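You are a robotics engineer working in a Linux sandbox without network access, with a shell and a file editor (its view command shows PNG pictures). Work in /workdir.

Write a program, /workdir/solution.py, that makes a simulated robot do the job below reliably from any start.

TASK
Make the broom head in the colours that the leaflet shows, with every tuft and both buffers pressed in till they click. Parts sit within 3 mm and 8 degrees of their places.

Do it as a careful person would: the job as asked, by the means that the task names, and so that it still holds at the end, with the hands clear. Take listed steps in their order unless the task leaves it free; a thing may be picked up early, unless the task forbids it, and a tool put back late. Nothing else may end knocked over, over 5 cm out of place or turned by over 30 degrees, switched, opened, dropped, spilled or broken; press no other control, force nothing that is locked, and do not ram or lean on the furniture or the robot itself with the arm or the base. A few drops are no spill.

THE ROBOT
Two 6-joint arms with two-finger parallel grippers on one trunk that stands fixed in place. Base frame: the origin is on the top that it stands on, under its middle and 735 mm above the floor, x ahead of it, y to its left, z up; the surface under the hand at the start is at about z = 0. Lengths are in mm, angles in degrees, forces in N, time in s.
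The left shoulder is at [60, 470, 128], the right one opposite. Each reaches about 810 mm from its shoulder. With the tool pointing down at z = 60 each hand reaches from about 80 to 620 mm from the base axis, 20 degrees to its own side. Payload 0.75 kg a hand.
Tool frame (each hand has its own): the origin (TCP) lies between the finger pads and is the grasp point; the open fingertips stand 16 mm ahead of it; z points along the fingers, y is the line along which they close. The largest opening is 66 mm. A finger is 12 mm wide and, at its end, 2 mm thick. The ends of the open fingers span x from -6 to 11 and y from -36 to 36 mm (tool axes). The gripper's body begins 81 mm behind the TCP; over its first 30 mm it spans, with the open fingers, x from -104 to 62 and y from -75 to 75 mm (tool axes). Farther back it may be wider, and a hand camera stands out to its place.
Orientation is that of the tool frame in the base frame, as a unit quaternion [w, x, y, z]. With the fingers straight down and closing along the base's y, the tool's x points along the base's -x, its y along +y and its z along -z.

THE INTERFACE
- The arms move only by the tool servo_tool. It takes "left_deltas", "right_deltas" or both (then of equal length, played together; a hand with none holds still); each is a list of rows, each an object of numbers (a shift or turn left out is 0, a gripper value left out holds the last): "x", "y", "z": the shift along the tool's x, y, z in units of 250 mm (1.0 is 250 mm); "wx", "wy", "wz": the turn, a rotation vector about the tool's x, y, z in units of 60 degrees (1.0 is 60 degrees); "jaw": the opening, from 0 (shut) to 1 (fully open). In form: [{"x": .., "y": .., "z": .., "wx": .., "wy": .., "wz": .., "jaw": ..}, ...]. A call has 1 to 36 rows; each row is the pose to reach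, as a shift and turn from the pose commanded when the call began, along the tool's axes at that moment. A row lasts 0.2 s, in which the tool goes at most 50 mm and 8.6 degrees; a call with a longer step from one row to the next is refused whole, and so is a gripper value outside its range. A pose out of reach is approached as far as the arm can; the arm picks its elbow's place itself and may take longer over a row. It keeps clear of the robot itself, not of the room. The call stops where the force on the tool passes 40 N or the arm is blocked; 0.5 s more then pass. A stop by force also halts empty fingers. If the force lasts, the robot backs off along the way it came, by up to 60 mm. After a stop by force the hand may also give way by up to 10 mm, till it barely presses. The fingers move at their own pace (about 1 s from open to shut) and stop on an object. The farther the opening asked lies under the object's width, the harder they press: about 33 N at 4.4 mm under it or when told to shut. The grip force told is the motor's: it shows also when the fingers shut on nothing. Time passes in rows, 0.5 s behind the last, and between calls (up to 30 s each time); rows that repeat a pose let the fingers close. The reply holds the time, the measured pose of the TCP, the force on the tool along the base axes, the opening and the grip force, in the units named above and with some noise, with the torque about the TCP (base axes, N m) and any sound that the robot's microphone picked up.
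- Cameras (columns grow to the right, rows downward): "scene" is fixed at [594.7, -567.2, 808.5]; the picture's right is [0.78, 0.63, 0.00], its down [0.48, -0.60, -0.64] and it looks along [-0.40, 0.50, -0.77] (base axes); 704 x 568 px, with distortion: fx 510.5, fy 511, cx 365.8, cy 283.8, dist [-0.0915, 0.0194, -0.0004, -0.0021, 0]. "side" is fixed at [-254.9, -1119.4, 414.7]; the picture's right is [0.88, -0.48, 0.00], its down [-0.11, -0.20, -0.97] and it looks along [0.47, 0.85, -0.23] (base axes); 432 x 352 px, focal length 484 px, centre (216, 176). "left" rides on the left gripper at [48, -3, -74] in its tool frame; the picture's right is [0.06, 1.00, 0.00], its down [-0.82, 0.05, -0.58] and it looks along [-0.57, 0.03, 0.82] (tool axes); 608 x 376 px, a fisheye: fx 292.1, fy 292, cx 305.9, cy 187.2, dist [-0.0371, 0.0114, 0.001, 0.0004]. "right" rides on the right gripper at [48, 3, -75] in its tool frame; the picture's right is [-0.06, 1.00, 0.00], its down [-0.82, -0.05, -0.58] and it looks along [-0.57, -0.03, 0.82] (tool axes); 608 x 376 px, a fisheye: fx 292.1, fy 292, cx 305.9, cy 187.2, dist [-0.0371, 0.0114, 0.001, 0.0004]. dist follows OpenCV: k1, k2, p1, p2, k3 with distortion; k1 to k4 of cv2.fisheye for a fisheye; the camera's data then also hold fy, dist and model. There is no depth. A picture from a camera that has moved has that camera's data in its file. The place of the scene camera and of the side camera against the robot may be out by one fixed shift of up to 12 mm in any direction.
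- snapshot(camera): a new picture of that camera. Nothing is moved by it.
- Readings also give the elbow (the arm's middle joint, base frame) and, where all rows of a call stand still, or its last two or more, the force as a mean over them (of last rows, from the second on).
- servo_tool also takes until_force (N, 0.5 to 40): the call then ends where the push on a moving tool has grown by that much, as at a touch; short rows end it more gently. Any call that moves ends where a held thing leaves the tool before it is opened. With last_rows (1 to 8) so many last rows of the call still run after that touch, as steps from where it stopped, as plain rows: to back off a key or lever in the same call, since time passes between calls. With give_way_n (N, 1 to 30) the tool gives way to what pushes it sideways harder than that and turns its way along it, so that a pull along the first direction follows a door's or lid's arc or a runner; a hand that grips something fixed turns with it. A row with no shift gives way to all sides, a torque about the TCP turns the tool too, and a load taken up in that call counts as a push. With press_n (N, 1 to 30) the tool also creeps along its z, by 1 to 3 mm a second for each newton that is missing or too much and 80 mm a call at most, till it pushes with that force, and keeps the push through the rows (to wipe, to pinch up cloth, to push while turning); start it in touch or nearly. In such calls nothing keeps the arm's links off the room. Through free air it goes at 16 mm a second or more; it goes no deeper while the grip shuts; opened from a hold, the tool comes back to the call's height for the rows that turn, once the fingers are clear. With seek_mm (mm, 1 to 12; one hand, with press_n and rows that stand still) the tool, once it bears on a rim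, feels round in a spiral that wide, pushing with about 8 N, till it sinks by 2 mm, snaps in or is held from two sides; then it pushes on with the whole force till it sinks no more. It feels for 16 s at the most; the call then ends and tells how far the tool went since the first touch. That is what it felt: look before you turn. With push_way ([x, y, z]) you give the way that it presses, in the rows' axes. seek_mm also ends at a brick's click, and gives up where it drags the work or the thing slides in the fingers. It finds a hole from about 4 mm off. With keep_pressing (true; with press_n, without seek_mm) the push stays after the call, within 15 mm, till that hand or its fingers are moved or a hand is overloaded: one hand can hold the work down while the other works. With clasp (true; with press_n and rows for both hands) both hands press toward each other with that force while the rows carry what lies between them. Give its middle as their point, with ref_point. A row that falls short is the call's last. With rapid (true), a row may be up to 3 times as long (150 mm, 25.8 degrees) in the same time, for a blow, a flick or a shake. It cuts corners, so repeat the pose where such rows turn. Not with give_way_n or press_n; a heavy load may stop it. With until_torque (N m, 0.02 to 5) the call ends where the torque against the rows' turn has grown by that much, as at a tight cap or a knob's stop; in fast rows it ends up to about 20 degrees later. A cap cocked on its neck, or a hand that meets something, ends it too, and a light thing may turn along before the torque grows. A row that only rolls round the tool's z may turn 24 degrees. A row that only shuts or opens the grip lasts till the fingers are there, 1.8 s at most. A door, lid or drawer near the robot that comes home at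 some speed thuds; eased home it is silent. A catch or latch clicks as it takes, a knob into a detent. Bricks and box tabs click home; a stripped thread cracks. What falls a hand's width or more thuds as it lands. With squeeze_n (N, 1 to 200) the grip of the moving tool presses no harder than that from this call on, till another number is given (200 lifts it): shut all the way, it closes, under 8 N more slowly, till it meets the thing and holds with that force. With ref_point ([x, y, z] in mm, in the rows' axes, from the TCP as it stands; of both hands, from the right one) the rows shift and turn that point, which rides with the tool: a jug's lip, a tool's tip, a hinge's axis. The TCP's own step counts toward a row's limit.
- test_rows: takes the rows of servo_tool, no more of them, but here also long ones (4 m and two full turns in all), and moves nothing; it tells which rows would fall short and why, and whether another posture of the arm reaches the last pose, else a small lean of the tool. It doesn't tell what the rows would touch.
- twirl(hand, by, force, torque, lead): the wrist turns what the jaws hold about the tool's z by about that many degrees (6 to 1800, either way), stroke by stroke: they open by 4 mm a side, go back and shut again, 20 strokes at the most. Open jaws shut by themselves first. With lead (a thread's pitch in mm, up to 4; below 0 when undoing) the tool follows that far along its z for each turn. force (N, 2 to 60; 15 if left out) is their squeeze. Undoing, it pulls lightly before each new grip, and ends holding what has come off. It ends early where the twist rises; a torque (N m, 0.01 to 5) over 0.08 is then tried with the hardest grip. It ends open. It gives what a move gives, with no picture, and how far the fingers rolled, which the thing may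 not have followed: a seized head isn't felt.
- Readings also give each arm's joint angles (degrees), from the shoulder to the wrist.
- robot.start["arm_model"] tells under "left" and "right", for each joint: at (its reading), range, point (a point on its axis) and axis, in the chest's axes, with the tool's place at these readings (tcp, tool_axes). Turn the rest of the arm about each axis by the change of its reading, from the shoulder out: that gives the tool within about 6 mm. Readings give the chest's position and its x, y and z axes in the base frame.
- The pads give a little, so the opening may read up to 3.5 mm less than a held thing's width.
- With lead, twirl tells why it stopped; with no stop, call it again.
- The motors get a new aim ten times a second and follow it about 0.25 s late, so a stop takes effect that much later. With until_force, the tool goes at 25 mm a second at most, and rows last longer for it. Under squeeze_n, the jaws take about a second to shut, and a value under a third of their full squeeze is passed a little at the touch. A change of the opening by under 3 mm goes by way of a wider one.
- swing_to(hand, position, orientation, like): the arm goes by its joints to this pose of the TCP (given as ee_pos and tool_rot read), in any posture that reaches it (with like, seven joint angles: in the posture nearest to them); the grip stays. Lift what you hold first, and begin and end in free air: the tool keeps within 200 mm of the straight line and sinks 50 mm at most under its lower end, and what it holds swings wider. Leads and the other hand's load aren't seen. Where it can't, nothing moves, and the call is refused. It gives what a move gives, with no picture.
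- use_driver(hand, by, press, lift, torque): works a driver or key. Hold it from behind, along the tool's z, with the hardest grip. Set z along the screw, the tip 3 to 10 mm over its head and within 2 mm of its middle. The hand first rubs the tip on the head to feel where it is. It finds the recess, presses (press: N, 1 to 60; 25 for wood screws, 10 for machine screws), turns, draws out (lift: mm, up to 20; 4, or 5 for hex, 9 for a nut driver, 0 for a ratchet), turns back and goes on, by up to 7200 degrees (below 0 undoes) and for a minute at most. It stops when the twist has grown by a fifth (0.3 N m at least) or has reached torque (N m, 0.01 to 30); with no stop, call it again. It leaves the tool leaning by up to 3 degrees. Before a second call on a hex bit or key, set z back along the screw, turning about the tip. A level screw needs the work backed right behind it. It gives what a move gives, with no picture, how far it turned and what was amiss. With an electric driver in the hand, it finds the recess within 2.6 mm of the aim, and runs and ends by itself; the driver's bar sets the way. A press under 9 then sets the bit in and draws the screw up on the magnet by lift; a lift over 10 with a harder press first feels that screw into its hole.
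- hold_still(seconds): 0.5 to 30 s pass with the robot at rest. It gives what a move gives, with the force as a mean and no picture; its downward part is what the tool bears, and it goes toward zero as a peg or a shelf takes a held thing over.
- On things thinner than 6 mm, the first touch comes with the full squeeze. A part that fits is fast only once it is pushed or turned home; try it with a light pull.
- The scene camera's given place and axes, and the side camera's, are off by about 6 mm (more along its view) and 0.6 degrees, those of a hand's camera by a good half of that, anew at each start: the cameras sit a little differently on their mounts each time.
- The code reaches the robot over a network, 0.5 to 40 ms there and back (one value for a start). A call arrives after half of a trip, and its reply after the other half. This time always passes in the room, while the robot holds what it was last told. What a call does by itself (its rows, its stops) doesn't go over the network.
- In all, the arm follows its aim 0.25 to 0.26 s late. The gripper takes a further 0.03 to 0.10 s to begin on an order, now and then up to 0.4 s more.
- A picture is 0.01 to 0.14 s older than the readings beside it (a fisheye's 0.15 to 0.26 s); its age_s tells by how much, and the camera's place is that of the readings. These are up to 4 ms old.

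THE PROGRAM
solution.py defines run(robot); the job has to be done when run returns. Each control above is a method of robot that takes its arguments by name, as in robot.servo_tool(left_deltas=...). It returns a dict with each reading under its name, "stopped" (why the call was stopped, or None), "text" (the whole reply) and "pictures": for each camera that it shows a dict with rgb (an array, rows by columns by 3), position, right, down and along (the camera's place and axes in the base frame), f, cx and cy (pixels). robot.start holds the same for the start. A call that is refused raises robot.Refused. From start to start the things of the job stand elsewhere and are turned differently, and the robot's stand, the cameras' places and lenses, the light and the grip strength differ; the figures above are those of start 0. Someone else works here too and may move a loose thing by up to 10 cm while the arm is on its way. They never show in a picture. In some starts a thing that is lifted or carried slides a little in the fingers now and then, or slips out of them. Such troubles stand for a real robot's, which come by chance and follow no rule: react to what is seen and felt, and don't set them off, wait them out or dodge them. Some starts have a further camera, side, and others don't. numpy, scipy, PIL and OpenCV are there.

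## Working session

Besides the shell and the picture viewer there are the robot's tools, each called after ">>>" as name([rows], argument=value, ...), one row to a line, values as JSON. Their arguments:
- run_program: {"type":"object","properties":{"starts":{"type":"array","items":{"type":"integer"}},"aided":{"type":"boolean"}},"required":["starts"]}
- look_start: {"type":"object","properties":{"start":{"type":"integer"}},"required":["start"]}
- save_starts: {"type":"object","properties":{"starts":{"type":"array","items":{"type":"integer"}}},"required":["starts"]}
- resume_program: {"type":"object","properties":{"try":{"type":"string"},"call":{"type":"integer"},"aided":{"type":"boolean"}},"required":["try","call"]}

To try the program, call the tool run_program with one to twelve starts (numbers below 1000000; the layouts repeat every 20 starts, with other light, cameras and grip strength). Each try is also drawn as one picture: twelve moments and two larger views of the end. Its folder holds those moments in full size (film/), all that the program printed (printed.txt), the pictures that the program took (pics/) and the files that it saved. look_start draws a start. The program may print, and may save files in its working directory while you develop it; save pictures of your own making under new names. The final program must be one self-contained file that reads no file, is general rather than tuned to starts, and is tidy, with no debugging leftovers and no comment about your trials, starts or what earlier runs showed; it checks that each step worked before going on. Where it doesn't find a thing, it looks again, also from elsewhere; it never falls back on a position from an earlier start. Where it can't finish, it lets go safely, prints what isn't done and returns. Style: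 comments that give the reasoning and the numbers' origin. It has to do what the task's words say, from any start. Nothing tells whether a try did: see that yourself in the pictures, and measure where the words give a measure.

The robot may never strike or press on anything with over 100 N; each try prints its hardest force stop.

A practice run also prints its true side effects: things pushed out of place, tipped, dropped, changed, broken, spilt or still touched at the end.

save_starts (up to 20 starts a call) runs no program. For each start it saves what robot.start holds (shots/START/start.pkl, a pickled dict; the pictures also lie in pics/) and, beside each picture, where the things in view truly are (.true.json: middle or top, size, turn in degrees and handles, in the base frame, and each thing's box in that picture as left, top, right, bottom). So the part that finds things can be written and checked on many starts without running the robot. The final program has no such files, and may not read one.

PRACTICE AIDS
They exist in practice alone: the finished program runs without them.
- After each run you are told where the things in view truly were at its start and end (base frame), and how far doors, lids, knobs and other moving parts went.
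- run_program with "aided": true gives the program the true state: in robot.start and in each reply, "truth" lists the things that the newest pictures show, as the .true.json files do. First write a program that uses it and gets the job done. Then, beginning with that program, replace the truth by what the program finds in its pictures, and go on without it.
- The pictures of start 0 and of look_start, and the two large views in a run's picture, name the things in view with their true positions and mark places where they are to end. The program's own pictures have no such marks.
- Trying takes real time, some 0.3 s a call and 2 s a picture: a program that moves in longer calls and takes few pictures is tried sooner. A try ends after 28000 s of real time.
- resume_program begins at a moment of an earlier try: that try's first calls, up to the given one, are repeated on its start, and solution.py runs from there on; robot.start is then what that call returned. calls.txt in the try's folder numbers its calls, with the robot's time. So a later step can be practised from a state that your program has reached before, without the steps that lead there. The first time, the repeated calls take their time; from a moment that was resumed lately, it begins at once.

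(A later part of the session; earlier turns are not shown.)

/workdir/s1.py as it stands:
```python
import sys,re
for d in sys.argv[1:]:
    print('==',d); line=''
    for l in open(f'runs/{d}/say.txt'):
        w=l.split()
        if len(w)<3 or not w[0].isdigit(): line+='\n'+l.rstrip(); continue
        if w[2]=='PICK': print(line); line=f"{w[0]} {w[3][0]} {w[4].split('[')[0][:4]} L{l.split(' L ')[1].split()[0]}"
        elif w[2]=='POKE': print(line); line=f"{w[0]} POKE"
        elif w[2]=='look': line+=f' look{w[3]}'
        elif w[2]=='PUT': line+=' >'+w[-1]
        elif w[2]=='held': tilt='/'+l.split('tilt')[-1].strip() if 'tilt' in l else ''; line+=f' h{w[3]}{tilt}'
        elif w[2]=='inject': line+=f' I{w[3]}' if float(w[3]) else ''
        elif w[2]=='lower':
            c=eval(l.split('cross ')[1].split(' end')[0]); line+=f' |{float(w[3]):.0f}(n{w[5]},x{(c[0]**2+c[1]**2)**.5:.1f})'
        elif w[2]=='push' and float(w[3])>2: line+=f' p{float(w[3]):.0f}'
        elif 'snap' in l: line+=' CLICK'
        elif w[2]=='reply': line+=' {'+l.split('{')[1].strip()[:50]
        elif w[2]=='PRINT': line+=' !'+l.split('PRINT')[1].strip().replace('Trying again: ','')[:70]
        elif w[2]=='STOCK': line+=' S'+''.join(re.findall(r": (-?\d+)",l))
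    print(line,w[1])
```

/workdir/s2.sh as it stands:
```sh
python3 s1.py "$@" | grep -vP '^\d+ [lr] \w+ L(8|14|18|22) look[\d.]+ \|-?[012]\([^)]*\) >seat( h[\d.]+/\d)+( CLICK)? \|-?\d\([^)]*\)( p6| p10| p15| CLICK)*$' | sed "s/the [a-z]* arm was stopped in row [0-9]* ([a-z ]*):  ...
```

View /workdir/v/a.png

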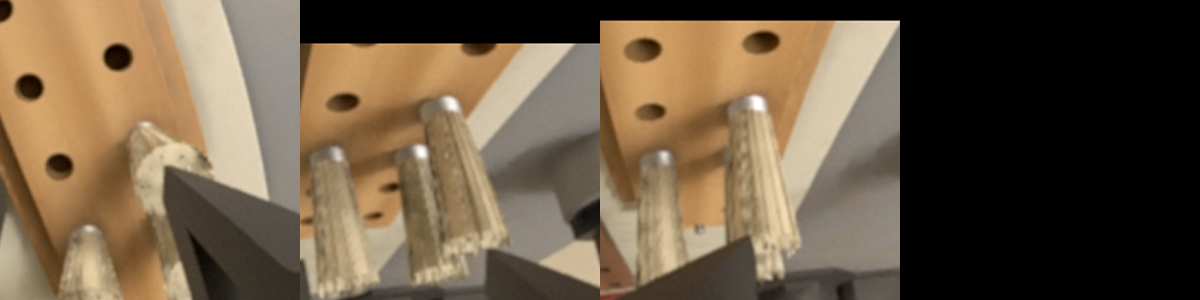

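```bash
cd /workdir && bash s2.sh 019_start{1,2,7,17,3,12,13} | grep -v "^ S0000"
```

```text
== 019_start1
123 l crea L14 look0.87 |0(n4,x1.4) >seat !dev drop [288.9, 60.3, 190.0] !dropped S0000
180 l crea L14 look0.92 |-0(n3,x0.5) >rack h1.08/1 h1.18/1 |1(n12,x1.1)
211 l crea L14 look1.06 |-1(n5,x0.2) >seat !SLIP
453 l crea L68 look0.88 |0(n6,x0.2) !SLIP
512 l crea L-90 look0.74 |-1(n7,x0.8) >lay0 {'heard': 'thud'} !dev drop [218.1, 230.7, 140.0] !dropped S0000
575 l crea L42 look0.83 |0(n7,x1.3) >rack h0.92/1 h0.85/0 |1(n16,x0.9)
947 l buff L18 look1.09 |1(n11,x0.6) >seat h0.89/1 CLICK |-0(n20,x1.1) !Done: all tufts and both buffers clicked home. 1330s
== 019_start2
279 l crea L35 look1.05 |1(n3,x0.3) >rack h0.8/5 h0.89/4 |1(n12,x0.3)
316 l crea L14 look0.97 |0(n3,x0.6) >seat {'heard': 'thud'} !dev drop [193.5, 16.3, 190.0] !dropped S0000
371 r crea L42 look0.64
378 l crea L90 look0.73
385 r crea L50M25 look0.68 !no cream plan S0000 !no cream plan S0000
480 l crea L35 look0.64
487 r crea L35 look0.41 !the cream gone S0000
538 l crea L35 look0.65 !no cream plan S0000
589 r crea L14 look0.81 |-1(n4,x0.4) >rack h0.85/3 h1.06/1 |5(n11,x0.5)
750 r gold L68 look1.1 |-1(n6,x1.2) >lay0 |1(n6,x0.4)
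779 r gold L42 look1.17 |1(n4,x0.5) >rack h0.98/4 h1.02/3 |1(n12,x0.6)
1020 l buff L8 look1.11 |-1(n4,x0.3) >seat h0.97/1 CLICK |1(n12,x1.2) !Done: all tufts and both buffers clicked home. 1496s
== 019_start7
123 l crea L14 look0.95 |-0(n3,x0.4) >seat {'heard': 'thud'} !dev drop [300.9, 111.0, 190.0] !dropped S0000
339 l crea L90M5 look0.97 |-1(n10,x0.2) >lay40 |0(n29,x0.4)
394 l crea L68 look0.89 |-0(n4,x0.5) >lay0 |-0(n4,x0.4)
418 l crea L42 look1.01 |-0(n4,x0.7) >rack {'heard': 'thud'} !dev drop [325.3, 223.3, 190.0] !dropped S0000
506 r gold L14 look1.06 |-0(n4,x0.9) >seat {'heard': 'thud'} !dev drop [300.0, -280.8, 190.0] !dropped S0000
630 l gold L14 look0.96 |-4(n5,x0.7) >seat h0.9/1 h0.94/1 |1(n9,x0.2) p6 CLICK p10
794 r dark L14 look1.0 |-3(n8,x1.8) >seat h0.94/0 h0.97/1 CLICK |-1(n18,x1.2)
868 r buff L8 look1.16 |0(n6,x0.7) >seat h0.99/0 CLICK |0(n14,x0.7) !Done: all tufts and both buffers clicked home. 1208s
== 019_start17
282 l crea L35 look1.01 |0(n3,x0.6) >rack h0.71/9 h0.82/10 |9(n8,x0.2) h0.76/12 h0.79/11 |9(n9,x0.2) h0.76/12 h0.81/12 |8(n9,x0.3)
351 l crea L14 look0.55 |-0(n4,x0.5) !the fingers did not close on the cream part S0000
404 l crea L90 look1.01 |0(n3,x0.9) >lay0 |-0(n6,x0.4)
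429 l crea L42 look1.02 |1(n3,x1.0) >rack h0.89/3 h0.99/3 |0(n9,x0.6)
789 r buff L8 look1.15 |-0(n4,x0.3) >lay0 |0(n4,x1.6)
811 l buff L8 look1.15 |-2(n3,x0.9) >seat h0.92/0 CLICK |0(n11,x0.4) !Done: all tufts and both buffers clicked home. 1154s
== 019_start3
187 l crea L14 look0.87 |0(n4,x0.4) >seat {'heard': 'thud'} !dev drop [402.4, 207.3, 190.0] !dropped S0000
450 r gold L68 look1.22 |-1(n4,x0.9) >lay0 |-0(n6,x0.4)
477 r gold L42 look1.12 |0(n3,x0.2) >rack h0.94/5 h1.03/6 |1(n11,x0.6)
512 r gold L14 look0.81 |-1(n4,x0.5) >seat h1.07/9 h1.02/8 |3(n11,x1.1) p6 p10 p15 p20 p25
548 r gold L14 look1.02
551 POKE CLICK |0(n8,x0.2)
657 l dark L14 look0.86 |-0(n3,x0.4) >seat !dev drop [256.7, 172.1, 190.0] !dropped S0000
713 l dark L22 look0.86 |-0(n4,x0.7) >rack h0.91/1 h0.92/1 |0(n9,x1.0)
775 r buff L8 look1.15 |0(n3,x0.3) !the fingers did not close on the buffer part S0000
862 l buff L8 look1.01 |-0(n3,x1.2) >seat {'heard': 'thud'} !dev drop [348.8, 181.6, 140.0] !dropped S0000
921 l buff L8 look0.95 |-1(n5,x0.9) >seat h0.94/0 CLICK |1(n11,x0.2) !Done: all tufts and both buffers clicked home. 1304s
== 019_start12
217 l crea L14 look0.91 |0(n4,x0.5) >seat {'heard': 'thud'} !dev drop [251.8, 41.4, 190.0] !dropped S1000 S1000
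343 r crea L14 look1.02 |-1(n4,x0.2) >seat h1.11/2 h1.11/1 |0(n10,x0.6) p6 CLICK p10 !no cream plan S1000 S0000
463 r crea L-90M13 look1.0 |1(n10,x0.7) >lay40 |-0(n23,x1.1)
512 r crea L90 look0.94 |1(n4,x1.5) >lay0 |0(n6,x1.3)
538 r crea L42 look0.9
544 r crea L48 look0.89 |1(n3,x0.8) >rack h1.02/1 h1.04/0 |2(n12,x0.5)
837 l dark L14 look0.92 |-0(n4,x1.1) >seat {'heard': 'thud'} !dev drop [305.4, 64.1, 190.0] !dropped S0000
894 l dark L70M4 look0.94 |0(n8,x0.1) >lay40 |-1(n23,x0.3)
940 l dark L68 look1.15 |-0(n5,x0.1) >lay0 |-0(n6,x0.8)
966 l dark L42 look1.14 |0(n4,x0.6) >rack h0.87/1 h0.92/1 |0(n9,x1.3)
999 l dark L14 look0.83 |0(n4,x0.2) >seat {'heard': 'thud'} !dev drop [286.9, 117.6, 190.0] !dropped S0000
1055 l dark L14 look0.89 |0(n3,x1.2) >rack h0.97/0 h1.01/0 |0(n11,x0.2)
1151 r buff L8 look1.23 |0(n3,x0.4) >seat h1.01/0 CLICK |1(n11,x0.8) !Done: all tufts and both buffers clicked home. 1632s
== 019_start13
297 r gold L14 look1.03 |0(n4,x0.7) >seat {'heard': 'thud'} !dev drop [245.2, -87.1, 190.0] !dropped S0000
354 l gold L-90 look1.08 |-0(n3,x0.5) >lay0 |1(n4,x0.1)
377 r gold L14 look0.96 |1(n3,x0.4) >seat {'heard': 'thud'} !dev drop [237.5, -170.4, 190.0] !dropped S0000
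463 l gold L14 look0.2 !the golden gone S0000
511 r gold L48 look1.0 |-1(n4,x0.6) >rack h0.98/1 h0.98/0 |-0(n12,x0.6)
549 r gold L14 look0.96 |0(n3,x0.5) >seat {'heard': 'thud'} !dev drop [284.2, -84.3, 190.0] !dropped S0000
632 l gold L-90 look1.06 |-0(n4,x0.2) >lay0 |-0(n5,x0.5)
657 l gold L42 look1.15 |-0(n3,x0.8) >rack h0.89/3 h0.94/3 |1(n8,x0.3)
718 l gold L90 look1.08 |-0(n2,x0.6) >lay0 |1(n5,x0.8)
742 l gold L42 look1.12 |0(n4,x0.6) >rack h0.95/1 h0.96/1 |-0(n8,x1.8)
896 l dark L90 look1.01 |-0(n3,x0.4) >lay0 |0(n5,x0.8)
921 l dark L42 look1.1 |-0(n3,x0.3) >rack h0.94/3 h0.95/3 |1(n8,x0.8)
983 r buff L8 look1.19 |-1(n4,x0.5) !the fingers did not close on the buffer part S0000
1070 l buff L8 look1.2 |1(n2,x1.1) >seat h0.98/0 CLICK |0(n10,x1.2) !Done: all tufts and both buffers clicked home. 1564s
```

```bash
cd /workdir && cat mk.sh cfg.py && wc -l src/*.py && cat src/a_head.py src/b_arm.py
```

```text
#!/bin/bash
cat src/[a-z]_*.py "$@" > solution.py
CFG.update(drops=3,rate=.15)
   69 src/a_head.py
  224 src/b_arm.py
  229 src/c_view.py
  208 src/d_fit.py
  110 src/dbg.py
  309 src/e_find.py
  217 src/f_plan.py
  385 src/g_job.py
   46 src/spy.py
 1797 total
import copy
import math
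from collections import namedtuple
from functools import cached_property, lru_cache
from operator import itemgetter

import cv2
import numpy as np
from scipy import ndimage
from scipy.optimize import least_squares
from scipy.spatial.transform import Rotation

first = itemgetter(0)
UP = np.array([0.0, 0.0, 1.0])
DOWN = np.diag([-1.0, 1.0, -1.0])       # the tool pointing down, closing along the base's y

# The work, in mm, as the hand cameras measure it.
KINDS = "cream", "golden", "dark", "buffer"
MAT_Z, RACK_Z, STEP_Z, STOCK_Z = 12.0, 24.0, 22.0, 36.0
HOLE_R, HOLE_DEPTH = 6.7, 14.0
STOCK_HOLES = np.array([(42.0 * row, 40.0 * col) for row in (0.5, -0.5) for col in range(-3, 4)])
PINS, PIN_TOP = np.array([(0.0, -163.0), (0.0, 163.0)]), 37.0
RACK_HOLES = np.array([(-30.0, 60.0 * k - 90) for k in range(4)] + [(30.0, 60.0 * k - 60) for k in range(3)])


class Trouble(Exception):
    """A step did not work."""


def unit(v):
    return np.asarray(v, float) / (np.linalg.norm(v) + 1e-12)


def turn(rotvec):
    """The matrix of a rotation vector in degrees."""
    return cv2.Rodrigues(np.radians(np.asarray(rotvec, float)))[0]


def rotvec(matrix):
    return Rotation.from_matrix(matrix).as_rotvec(degrees=True)


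def rx(a):
    return turn([a, 0, 0])


def ry(a):
    return turn([0, a, 0])


def rz(a):
    return turn([0, 0, a])


def shortest_turn(a, b):
    """The matrix that turns one unit vector into another."""
    normal = np.cross(a, b)
    return turn(unit(normal) * math.degrees(math.atan2(np.linalg.norm(normal), a @ b)))


def heading(v):
    return math.degrees(math.atan2(v[1], v[0]))


def attitude(yaw, lean=0.0):
    """The tool pointing down with its camera looking toward yaw, the fingers leaning that way by lean."""
    return rz(yaw) @ ry(-lean) @ DOWN


class Arm:
    """One arm: its kinematics, what its readings are off by, and moves that allow for its friction.

    Joint angles here are the six of a plain elbow arm with a ball wrist. A pose is a true one,
    that is, corrected by self.error, unless it is called read or commanded.
    """

    WRIST_TO_TOOL = np.array([[0, 0, 1.0], [0, 1, 0], [-1, 0, 0]])
    # A joint comes to rest this many degrees short of its command, whichever way it last went.
    FRICTION = np.array([0.28, 0.65, 0.5, 0.15, 0.15, 0.35])
    STIFFNESS = np.array([400, 230, 340, 60, 100, 30.0])        # N m per radian of lag, from force and lag
    # The ranges of robot.start["arm_model"] less a margin; elbow and wrist also keep 20 degrees from straight.
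    MID_RANGE, HALF_RANGE = np.array([0, -80, 89, 0, 70.5, 0]), np.array([150, 66, 69, 160, 50.5, 165])

    def __init__(self, robot, name):
        self.robot, self.name = robot, name
        self.side = 1 if name == "left" else -1
        model = robot.start["arm_model"][name]
        points = np.array(model["point"])
        self.shoulder = robot.start["chest position"] + points[1] @ np.array(robot.start["chest axes"])
        self.links = np.linalg.norm(np.diff([points[1], points[3], points[5], model["tcp"]], axis=0), axis=1)
        # Six joint zeros, the camera's shift and turn on its mount, two joints' flex, the shoulder's shift.
        self.error = np.zeros(17)
        self.board_colour = np.float32([150, 135, 105])     # as this arm's camera last saw it
        self.clicks = 0
        self.read(robot.start)
        self.command = self.read_pose

    def read(self, reply):
        w, x, y, z = reply[self.name + "_tool_rot"]
        self.read_pose = np.array(reply[self.name + "_ee_pos"]), Rotation.from_quat([x, y, z, w]).as_matrix()
        self.q = self.ik(*self.read_pose)
        self.gap = reply[self.name + "_finger_gap"]
        self.force = np.array(reply[self.name + "_contact_force"])
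        self.clicks += "snap" in str(reply.get("heard"))

    def chain(self, q):
        """Elbow, wrist, TCP and the tool's axes at these joint angles."""
        upper = rz(q[0]) @ ry(q[1])
        fore = upper @ ry(q[2])
        hand = fore @ rx(q[3]) @ ry(q[4]) @ rx(q[5])
        elbow = self.shoulder + upper[:, 0] * self.links[0]
        wrist = elbow + fore[:, 0] * self.links[1]
        return elbow, wrist, wrist + hand[:, 0] * self.links[2], hand @ self.WRIST_TO_TOOL

    def fk(self, q):
        return self.chain(q)[2:]

    def ik(self, p, axes):
        """Elbow-up joint angles for a pose; beyond reach, those of the stretched arm."""
        a, b, c = self.links
        w = p - axes[:, 2] * c - self.shoulder
        r, d = math.hypot(w[0], w[1]), np.linalg.norm(w)
        upper = math.atan2(w[2], r) + math.acos(min(1.0, (d * d + a * a - b * b) / (2 * d * a)))
        fore = math.atan2(w[2] - a * math.sin(upper), r - a * math.cos(upper))
        m = (rz(heading(w)) @ ry(-math.degrees(fore))).T @ axes @ self.WRIST_TO_TOOL.T
        wrist = math.atan2(m[1, 0], -m[2, 0]), math.acos(np.clip(m[0, 0], -1, 1)), math.atan2(m[0, 1], m[0, 2])
        return np.r_[heading(w), np.degrees([-upper, upper - fore, *wrist])]

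    def offsets(self, q, error):
        """True joint angles less read ones: fixed zeros, and flex that grows with the lever of the load."""
        lever = math.cos(math.radians(q[1])), math.cos(math.radians(q[1] + q[2] + q[4]))
        return error[:6] + [0, error[12] * lever[0], 0, 0, error[13] * lever[1], 0]

    def true_pose(self, q, error):
        p, axes = self.fk(q + self.offsets(q, error))
        return p + error[14:], axes

    @property
    def pose(self):
        return self.true_pose(self.q, self.error)

    def where(self, point):
        """The place of a point that rides with the tool."""
        p, axes = self.pose
        return p + axes @ point

    def levers(self, q, point):
        """How far such a point goes for a degree of each joint, as columns."""
        places = [p + axes @ point for p, axes in map(self.fk, q + 0.01 * np.eye(7, 6))]
        return (np.array(places[:6]) - places[6]).T / 0.01

    @staticmethod
    def sag(q):
        """Command less angle in the middle of each joint's friction: the arm's weight draws it down."""
        return np.array([0, -0.4 - 1.2 * math.cos(math.radians(q[1])), -0.65, 0, 0, 0])

    def aim(self, p, axes):
        """The joint readings at which the tool truly has this pose."""
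        q = self.ik(p - self.error[14:], axes)
        return q - self.offsets(q, self.error)

    def strain(self, p, axes):
        """0 with all joints in mid-range, 1 or more with one some degrees from its limit or from straight."""
        return np.abs((self.aim(p, axes) - self.MID_RANGE) / self.HALF_RANGE).max()

    def within_reach(self, p, axes):
        """This pose, drawn toward the shoulder as far as the elbow needs to stay bent."""
        inward = unit((self.shoulder - p) * [1, 1, 0])
        for _ in range(60):
            if self.aim(p, axes)[2] >= self.MID_RANGE[2] - self.HALF_RANGE[2]:
                break
            p = p + 3 * inward
        return p, axes

    def call(self, control, **arguments):
        try:
            reply = control(**arguments)
        except self.robot.Refused as refusal:
            raise Trouble(f"the {self.name} arm's move was refused ({refusal})") from None
        self.read(reply)
        if reply["stopped"]:
            self.command = self.read_pose
            raise Trouble(f"the {self.name} arm was {reply['stopped']}")

    def servo(self, poses, jaw=None):
        """Play commanded poses as rows, in as many calls as they need; jaw is the opening in mm."""
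        poses = self.in_small_steps(poses)
        while poses:
            p0, axes0 = self.command
            rows = []
            for p, axes in poses[:36]:
                spin = rotvec(axes0.T @ axes)
                if rows and np.linalg.norm(spin) > 160:
                    break
                row = dict(zip(("x", "y", "z", "wx", "wy", "wz"), np.r_[axes0.T @ (p - p0) / 250, spin / 60].tolist()))
                if jaw is not None:
                    row["jaw"] = jaw / 66
                rows.append(row)
            self.call(self.robot.servo_tool, **{self.name + "_deltas": rows})
            self.command, poses = poses[len(rows) - 1], poses[len(rows):]

    def move(self, *waypoints, jaw=None, step=35.0):
        """Go in straight lines through true poses (p, axes), by about step mm a row."""
        path, q0, p0 = [], self.q, self.pose[0]
        for p, axes in waypoints:
            q1 = self.aim(p, axes)
            spin = abs(q1[1] + q1[2] + q1[4] - q0[1] - q0[2] - q0[4]) + abs(q1[3] - q0[3]) + abs(q1[0] - q1[5] - q0[0] + q0[5])
            n = max(1, math.ceil(max(np.linalg.norm(p - p0) / step, spin / 6.5)))
            for t in np.arange(1, n + 1) / n:
                # Blending the joints turns the hand the way that its wrist can go.
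                path.append(self.aim(p0 + t * (p - p0), self.true_pose(q0 + t * (q1 - q0), self.error)[1]))
            q0, p0 = q1, np.asarray(p, float)
        before, lead = self.q, self.ik(*self.command) - self.q - self.sag(self.q)
        poses = []
        for q in path:
            # Each joint's command leads by its friction; a joint that has hardly to move keeps its lead.
            share = np.minimum(1, np.abs(q - before) / 0.12)
            lead = np.clip(lead + share * (np.sign(q - before) * self.FRICTION - lead), -self.FRICTION, self.FRICTION)
            poses.append(self.fk(q + self.sag(q) + lead))
            before = q
        self.servo(poses + poses[-1:], jaw)

    def in_small_steps(self, poses):
        """Split steps that are longer than a row may be (50 mm, 8.6 degrees)."""
        out, (p0, axes0) = [], self.command
        for p, axes in poses:
            spin = rotvec(axes0.T @ axes)
            n = max(1, math.ceil(max(np.linalg.norm(p - p0) / 48, np.linalg.norm(spin) / 8.3)))
            out += [(p0 + (p - p0) * k / n, axes0 @ turn(spin * k / n)) for k in range(1, n + 1)]
            p0, axes0 = p, axes
        return out

    def bends(self, q, point, shift):
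        """The turns of the elbow and of the wrist's two bends that shift a point of the tool by so much."""
        return np.r_[0, 0, np.linalg.solve(self.levers(q, point)[:, 2:5], shift), 0]

    def hover(self, p, axes, point, height):
        """Come straight down to where lower() starts from, if it is to pass this pose after height mm."""
        q = self.aim(p, axes)
        start = self.true_pose(q + self.bends(q, point, height * UP), self.error)
        self.move(self.within_reach(np.r_[p[:2], max(self.pose[0][2], start[0][2])], axes), start, step=12)

    def lower(self, point, goal, free=0.0):
        """Take a point of the tool down to goal by steps, till it is there, sticks or clicks; gives the height left.

        Friction leaves the first two joints a slack of 5 to 12 mm at the tool, so they stay as they
        are. Each step is commanded from where the joints are, which bounds the push at a touch. Till
        free mm over the goal nothing can be touched, and what the steps miss by is learnt. A roll out
        and back, which swings the point by 1.4 mm at the most, halves the scatter of a step.
        """
        trim, stalls, clicks = np.zeros(6), 0, self.clicks
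        roll = np.r_[0, 0, 0, 0, 0, 80 / max(20, math.hypot(*point[:2]))]
        for _ in range(50):
            now = self.where(point)
            left = now[2] - goal[2]
            if left < 0.8 or stalls == 3 or self.clicks > clicks:
                break
            by = self.bends(self.q, point, np.r_[(goal - now)[:2], -min(left, 2.5) - 0.8 * stalls])
            moving = np.abs(by) > 0.07
            lead = np.where(moving, self.sag(self.q) + np.sign(by) * self.FRICTION + trim, self.ik(*self.command) - self.q)
            aim = self.q + by
            self.servo([self.fk(aim + lead + roll), self.fk(aim + lead)])
            if left > free + 2.5:
                trim += 0.5 * moving * (aim - self.q)
            stalls = stalls + 1 if now[2] - self.where(point)[2] < 0.7 else 0
        return self.where(point)[2] - goal[2]

    def grip(self, opening):
        self.servo([self.command] * 3, opening)

    def push(self, point, force):
        """Stay here, and bear down with a point of the tool by so many N, as far as friction lets it be known.

        A command that only lay deeper would also push sideways, as the joints give unequally.
        """
        torques = -force * np.degrees(self.levers(self.q, point)[2]) / 1000
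        self.servo([self.fk(self.q + self.sag(self.q) + np.degrees(torques / self.STIFFNESS))] * 2)

    def swing(self, p, axes):
        """Go by the joints. As the pose is an absolute one, the command is known again afterwards."""
        q = self.aim(p, axes)
        p, axes = self.fk(q + self.sag(q))
        x, y, z, w = Rotation.from_matrix(axes).as_quat().tolist()
        like = np.array([-self.side * q[0], q[1] + 78.8, 0, q[2] + 11.2, -self.side * q[3], q[4], -self.side * q[5]])
        self.call(self.robot.swing_to, hand=self.name, position=p.tolist(), orientation=[w, x, y, z], like=like.tolist())
        self.command = p, axes

    def look(self):
        """A picture is up to 0.26 s old, so the arm first stands still."""
        self.read(self.robot.hold_still(seconds=0.5))
        return View(self, self.robot.snapshot(camera=self.name)["pictures"][self.name])
```

```bash
cd /workdir && cat src/g_job.py | head -420
```

```text
# Poses for the left hand's camera, mirrored for the right: x from the stock, y, z, yaw and lean.
FIRST_LOOKS = (215, 20, 215), (215, -40, 240), (250, 80, 240), (180, 20, 260), (290, 20, 260)
CALIBRATION_LOOKS = (0, 30, 150, -50, 0), (-20, 60, 150, -30, 20), (10, 60, 170, 50, -10), (70, 200, 200, 0, 0), (100, 260, 170, -20, 10)
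STATIONS = ((45, 40, 220, 0), (95, 100, 220, 0), (45, 160, 220, 0), (45, 220, 220, -45), (145, 220, 220, -45),
            (145, 220, 220, 0), (65, 230, 220, 0), (95, 280, 220, 45), (195, 280, 220, 45), (195, 280, 220, 90),
            (45, 340, 220, 0), (45, 460, 220, 0), (145, 400, 270, -90), (245, 400, 270, -90))


class Job:
    def __init__(self, robot):
        self.arms = [Arm(robot, "left"), Arm(robot, "right")]
        self.calibration = Calibration(self.arms)
        self.bench = self.planner = None
        self.seats, self.placed, self.loose = [], [], []
        self.silent = []        # seats whose part is in and was pressed, but gave no click
        self.busy = None        # the arm that is over the work
        self.held = None        # what it holds, in its tool's frame
        self.views = []         # pictures of the loose parts as they are now

    # Moving about

    @staticmethod
    def parked(arm):
        return np.array([300, 450 * arm.side, 280.0]), attitude(0)

    def use(self, arm):
        """Only one arm is over the work at a time."""
        if self.busy not in (None, arm):
            self.travel(self.busy, *self.parked(self.busy))
        self.busy = arm

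    def travel(self, arm, p, axes, jaw=None):
        """Rise, cross above the tufts and come down to a pose. Long ways and turns keep well short of the leaflet."""
        self.use(arm)
        height = CARRY if self.held and self.held.is_tuft else OVER
        way = [(np.r_[at[:2], max(at[2], height)], turned) for at, turned in (arm.pose, (p, axes))]
        (start, start_axes), short = way[0], self.calibration.stock.place[0] + 140 if self.calibration.stock else np.inf
        if max(start[0], p[0]) > short and (math.dist(start[:2], p[:2]) > 100 or np.linalg.norm(rotvec(start_axes.T @ axes)) > 20):
            way[1:1] = [(np.r_[min(at[0], short), at[1:]], turned) for at, turned in way]
        arm.move(*[arm.within_reach(*pose) for pose in way + [(p, axes)]], jaw=jaw)

    @staticmethod
    def rise(arm, z=OVER):
        p, axes = arm.pose
        arm.move(arm.within_reach(np.r_[p[:2], max(p[2], z)], axes), step=25)

    # Looking

    def calibrate(self, arm):
        """Find the stock, then see it and a rack from several sides."""
        for x, y, z in FIRST_LOOKS:
            self.travel(arm, np.array([x, arm.side * y, z], float), attitude(0))
            if self.calibration.add(arm.look()):
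                break
        else:
            raise Trouble("the stock is not to be seen")
        x0, y0 = self.calibration.stock.place[:2]
        for x, y, z, yaw, lean in CALIBRATION_LOOKS:
            arm.move((np.array([x0 + x, y0 + arm.side * y, z]), attitude(arm.side * yaw, lean)))
            self.views.append(arm.look())
            self.calibration.add(self.views[-1])

    def survey(self, arm, nth=0):
        """Pictures of an arm's half of the bench; each further round is taken from other places."""
        shift, spin = ((0, 0, 0), 0) if nth % 2 == 0 else ((-30, 35, -30), -20)
        views = []
        for station in STATIONS:
            p = (np.add(station[:3], shift) + [self.calibration.stock.place[0], 0, 0]) * [1, arm.side, 1]
            pose = p, attitude(arm.side * (station[3] + spin), -20)
            arm.move(pose) if views else self.travel(arm, *pose, jaw=66)
            views.append(arm.look())
        return views

    def get_to_know_the_bench(self):
        for arm in self.arms:
            arm.swing(*self.parked(arm))
        for arm in self.arms:
            self.calibrate(arm)
            for view in self.survey(arm):
                self.views.append(view)
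                self.calibration.add(view, refit=False)
            self.calibration.fit()
        self.bench = Bench(self.calibration.stock, self.arms)
        self.planner = Planner(self.bench, self.arms)
        for view in self.views:
            view.place(view.arm.error)
            self.bench.interpret(view)
        for nth in range(1, 4):
            self.bench.find_sheet(self.views)
            kinds = self.bench.read_leaflet(self.views)
            if kinds:
                break
            self.views += [self.bench.interpret(view) for arm in self.arms for view in self.survey(arm, nth)]
        else:
            raise Trouble("the leaflet could not be read")
        self.seats = [Part(kind, seat) for kind, seat in zip(kinds, self.bench.seats)]
        self.seats += [Part("buffer", self.bench.stock.at([*pin, STEP_Z - STOCK_Z])) for pin in PINS]
        self.take_stock(0.55)

    def empty_seats(self, kind):
        return [seat for seat in self.seats if seat.kind == kind and seat not in self.placed]

    def missing(self):
        return {kind: len(self.empty_seats(kind)) - sum(part.kind == kind for part in self.loose) for kind in KINDS}

    def others(self, part=None):
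        return [other for other in self.placed + self.loose if other is not part]

    def take_stock(self, least):
        """Forget the loose parts that the pictures no longer show in their places, and search them for the missing."""
        def still_there(part):
            views = [view for view in views_of(self.views, part, 5) if np.linalg.norm(view.eye - part.foot) < 380]
            bench = self.bench.among(self.others(part))
            return len(views) < 3 or (fit_upright(views, part) if part.upright else fit_free(views, part, bench)) > 0.6

        self.loose = list(filter(still_there, self.loose))
        if any(self.missing().values()):
            self.loose += Search(self.views, self.bench, self.others()).parts(self.missing(), least)

    def search(self, nth):
        """Look for what is missing: on the side of the arm that last worked, then on the other.

        Clutter matches a part by up to 0.7, so a poor match is believed only when there is nowhere else to look.
        """
        self.views = self.views[-len(STATIONS):]
        for arm, least in zip(sorted(self.arms, key=lambda arm: arm is not self.busy), (0.75, 0.55)):
            self.views += [self.bench.interpret(view) for view in self.survey(arm, nth)]
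            self.take_stock(least)
            if not any(self.missing().values()):
                return

    def inspect(self, arm, part, axes):
        """Measure a part again from just above, as it may have rolled or been moved."""
        # The fingers hide nothing that lies 14 degrees from their direction, seen from the camera.
        sight, camera = axes @ ry(-14)[:, 2], axes @ [48, 0, -74]
        p = part.middle - camera + sight * (max(OVER - part.middle[2], 75) + camera[2]) / sight[2]
        stands, self.views = part.is_tuft and part.upright, []
        for aside in (0,) if stands else (-30, 30):     # only two views tell how a part is tilted
            self.travel(arm, p + aside * axes[:, 1] * [1, 1, 0], axes, jaw=letting_go(part) + 8)
            self.views.append(self.bench.interpret(arm.look()))
        level, tilted = copy.copy(part), copy.copy(part)
        fits = [(fit_upright(self.views, level, 12) + 0.1, level)] if part.upright else []      # the likelier pose
        if not stands:
            views, bench = [without(view, self.others(part)) for view in self.views], self.bench.among(self.others(part))
            fits += [(fit_free(views, tilted, bench), tilted), *fit_lying(views, bench, part.kind, part.middle)]
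        quality, found = max(fits, key=first)
        if quality < 0.6:
            self.loose.remove(part)
            raise Trouble(f"the {part.kind} part is no longer where it was")
        part.foot, part.axis, self.views = found.foot, found.axis, []

    def look_over(self):
        """See from above that every seat still has its part, and count those that do not as empty."""
        views = []
        for arm in sorted(self.arms, key=lambda arm: arm is not self.busy):
            for y in (35, 125):
                self.travel(arm, self.bench.stock.at([60, arm.side * y, 150]), attitude(0, -20), jaw=66)
                views.append(self.bench.interpret(arm.look()))
        for seat in self.seats:
            view = min(views, key=lambda view: math.dist(view.eye[:2], seat.foot[:2]))
            top = seat.at(seat.length) + ring(12) * 0.7 * seat.radius(seat.length)
            if view.sample(view.evidence[KINDS.index(seat.kind)], top).mean() < 255 / 4:
                self.placed.remove(seat)

    # Handling

    def pick(self, move):
        _, part, arm, grasp, (p, axes), place = move
        self.travel(arm, np.r_[p[:2], max(OVER, p[2] + 40)], axes, jaw=grasp.opening)
        self.loose.remove(part)
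        self.planner.shunned.append(move.pose)
        # A makeshift grasp has little to spare, so it is come to by small steps from over all that is near.
        tops = [other.at([0, other.length])[:, 2].max() for other in [part] + self.others() if other.distance(p) < 35]
        height = 10 if place else np.clip(max(tops) + 32 - p[2], 10, 70)
        arm.hover(p, axes, TCP, height)
        if arm.lower(TCP, p, height - 10) > 3:
            raise Trouble(f"something is in the fingers' way to the {part.kind} part")
        taken = part.into(*arm.pose)
        arm.grip(0)
        if not -7 < arm.gap - grasp.width < 4:      # the pads give, so the opening reads too small
            raise Trouble(f"the fingers did not close on the {part.kind} part")
        self.planner.shunned.pop()
        self.held = Part(part.kind, taken.foot * [1, 0, 1], unit(taken.axis * [1, 0, 1]))       # the pads centre it
        if not part.upright:
            arm.move(arm.within_reach(p + self.planner.way_out(part, move.pose, grasp.width, self.others()), axes), step=10)

    def see_held(self, arm):
        """Measure how the part sits in the hand; it may have slid."""
        view = self.bench.interpret(arm.look())
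        for spread in (1, 2.5) if arm.gap > 5 else ():
            part = self.held.out_of(*view.tool)
            if fit_held(view, part, spread) > 0.6:
                self.held = part.into(*view.tool)
                return view
        raise Trouble(f"the {self.held.kind} part is not properly in the hand")

    def drift(self, view, place):
        """How far from their reckoned places this view shows the holes around place."""
        rims = self.bench.seats * [1, 1, 0] + self.bench.height(self.bench.seats)[:, None] * UP
        pixels = find_holes(view)
        shifts = [seen - rim for rim in rims if math.dist(rim[:2], place.foot[:2]) < 65
                  for seen in view.on_plane(pixels, rim[2]) if math.dist(seen, rim) < 6]
        return np.median(shifts, axis=0) if shifts else np.zeros(3)

    def bring_over(self, arm, place):
        """Carry the held part over place. Gives the tool's attitude there, and where the last view shows place."""
        # A tuft is first seen higher up: one that has swung in the fingers must not go down between the others.
        for height in (CARRY, OVER) if place.is_tuft else (OVER,):
            cost, pose = self.planner.pose_to_leave(arm, self.held, place, self.others())
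            if cost == np.inf:
                raise Trouble(f"no room for the hand with the {place.kind} part")
            self.travel(arm, np.r_[pose[0][:2], height], pose[1])
            view = self.see_held(arm)
        return pose[1], place.foot + self.drift(view, place)

    def put(self, arm, place):
        """Bring the held part into a hole or onto a pin. In a seat it has to click; a rack only has to take it."""
        is_seat, clicks = place in self.seats, arm.clicks
        depth = (self.bench.height(place.foot) if place.is_tuft else PIN_TOP) - place.foot[2]
        # After a second miss the aim goes round a circle, as a part finds its way from 1.5 mm off.
        for aside in [0 * UP] * 2 + list(2.2 * ring(6)):
            axes, goal = self.bring_over(arm, place)
            goal, foot = goal + aside, self.held.foot
            arm.hover(*aligned(self.held, Part(place.kind, goal + depth / 2 * UP, place.axis), axes), foot, depth / 2 + 14)
            if arm.lower(foot, goal, depth + 1) < depth - 4:
                if not is_seat or self.press(arm, foot, goal, clicks) or not place.is_tuft or arm.where(foot)[2] < goal[2] + 5:
                    break
            arm.push(foot, 0)       # it stands on the rim, where it would topple
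            self.rise(arm)
        else:
            raise Trouble(f"the {place.kind} part would not go in")
        # From here on it is never pulled: the stock is light, and would come out of its cradle.
        self.let_go(arm)
        if is_seat and arm.clicks > clicks:
            self.placed.append(place)
        else:
            self.loose.append(copy.copy(place))

    def lay(self, arm, place, doubt=0):
        """Leave the held part at a place on the board. It is lowered by touch, from doubt mm higher than usual."""
        _, pose = self.planner.pose_to_leave(arm, self.held, place, self.others())
        if not pose:
            raise Trouble(f"no room to lay the {place.kind} part down")
        self.travel(arm, np.r_[pose[0][:2], OVER], pose[1])
        arm.hover(*pose, self.held.foot, 14 + doubt)
        arm.lower(self.held.foot, place.foot, 6 + doubt)
        self.let_go(arm)
        self.loose.append(copy.copy(place))

    def lay_anywhere(self, arm):
        """A part that is held anyhow may have swung, and hang lower than is thought."""
        self.lay(arm, self.planner.open_stand(arm, self.held, self.others()), 40)

    @staticmethod
    def press(arm, point, goal, clicks):
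        """Press harder and harder till one more click is heard, which takes 3 to 20 N; tells whether it came."""
        for force in (6, 10, 15, 20, 25):
            if arm.clicks == clicks and arm.where(point)[2] > goal[2] - 6:      # any deeper, there is nothing to press
                arm.push(point, force)
        return arm.clicks > clicks

    def let_go(self, arm):
        """The joints' load comes off first, or the hand would jump; 2 N remain so as not to pull."""
        arm.push(self.held.foot, 2)
        arm.grip(letting_go(self.held))
        self.held = None
        self.rise(arm)

    def poke(self, arm, part, seat, axes):
        """Press a part that is in its seat home with the shut fingertips."""
        top, clicks = seat.at(seat.length), arm.clicks
        p = top - axes @ FINGERTIPS
        self.travel(arm, np.r_[p[:2], OVER + 10], axes, jaw=0)
        arm.hover(p, axes, FINGERTIPS, 24)
        arm.lower(FINGERTIPS, top, 16)
        clicked = self.press(arm, FINGERTIPS, top, clicks)
        left = arm.where(FINGERTIPS)[2] - top[2]
        arm.push(FINGERTIPS, 0)
        self.rise(arm)
        if not clicked and abs(left) > 5:
            raise Trouble(f"the {part.kind} part could not be pressed home")
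        self.loose.remove(part)
        self.placed.append(seat)
        if not clicked:
            self.silent.append(seat)

    def recover(self):
        """After a trouble: get the hand up and empty."""
        arm = self.busy
        if arm.gap < 5:
            self.held = None
        elif not self.held:
            arm.grip(min(arm.gap + 6, 66))
        self.rise(arm, CARRY)
        if self.held:
            self.lay_anywhere(arm)

    # The job

    def moves(self, kind):
        """Moves that bring a part of this kind nearer to its seat, the most wanted first; None where one is not possible."""
        plan, seats = self.planner, self.empty_seats(kind)
        # The outermost part goes first, which leaves the ones that both arms reach for the last seats.
        parts = sorted((part for part in self.loose if part.kind == kind), key=lambda part: -abs(self.bench.stock.local(part.foot)[1]))
        for part in parts:
            yield from (plan.next_move(part, [seat], self.others(part)) for seat in seats if part.sits_in(seat))
        # What has fallen on the stock is taken off before more tufts wall it in.
        for part in self.loose:
            if any(part.distance(seat.at([10, 45, 80])).min() < 25 for seat in self.seats):
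                yield plan.move_aside(part, self.others(part))
        # A part's tilt in the hand is known well enough for a seat only if it stood upright before.
        for relays in range(4):
            yield from (plan.next_move(part, seats, self.others(part), relays) for part in parts if relays or part.upright)
        yield from (plan.makeshift(part, self.others(part), self.arms, 12) for part in parts)
        for other in self.loose:
            if any(other is not part and math.dist(other.middle, part.middle) < 90 for part in parts):
                yield plan.move_aside(other, self.others(other))
        yield from (plan.makeshift(part, self.others(part), self.arms) for part in parts)

    def step(self, move):
        """Carry out a move, unless the part turns out to lie so that it has to be planned anew."""
        _, part, arm, grasp, (_, axes), place = move
        self.inspect(arm, part, axes)
        if not place:
            move = self.planner.makeshift(part, self.others(part), [arm])
            if move:
                self.pick(move)
                self.lay_anywhere(arm)
        elif place in self.seats and part.sits_in(place):
            self.poke(arm, part, place, axes)
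        elif part.upright or place not in self.seats:
            _, pose = self.planner.pose_to_take(arm, grasp, part, self.others(part))
            if pose:
                self.pick(move._replace(pose=pose))
                self.put(arm, place) if place in self.seats or self.planner.is_hole(place) else self.lay(arm, place)

    def work(self):
        """The leaflet's order is that of KINDS. Each of the 16 parts takes one to four moves."""
        troubles = 0
        for _ in range(90):
            try:
                if len(self.placed) == len(self.seats):
                    self.look_over()
                kinds = [kind for kind in KINDS if self.empty_seats(kind)]
                if not kinds:
                    return
                move = next(filter(None, self.moves(kinds[0])), None)
                if not move:
                    raise Trouble(f"no {kinds[0]} part is found that can be brought to a seat")
                self.step(move)
            except Trouble as trouble:
                troubles += 1
                if troubles > 10:
                    raise
                print(f"Trying again: {trouble}")
                self.recover()
                self.search(troubles - 1)
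        raise Trouble("too many moves led nowhere")

    def report(self):
        if not self.seats:
            print("Not done: no part was set.")
        for kind in KINDS:
            if self.empty_seats(kind):
                print(f"Not done: {len(self.empty_seats(kind))} {kind} part(s) are not set.")
        for seat in self.silent:
            print(f"Not sure: the {seat.kind} part at {seat.foot[:2].round()} was pressed, but gave no click.")
        if self.seats and len(self.placed) == len(self.seats) and not self.silent:
            print("Done: all tufts and both buffers clicked home.")


def run(robot):
    job = Job(robot)
    try:
        job.get_to_know_the_bench()
        job.work()
    except Trouble as trouble:
        print(f"Stopped: {trouble}")
    try:
        if job.held:
            job.recover()
        job.use(None)
    except Trouble as trouble:
        print(f"The hand is not clear: {trouble}")
    job.report()
```

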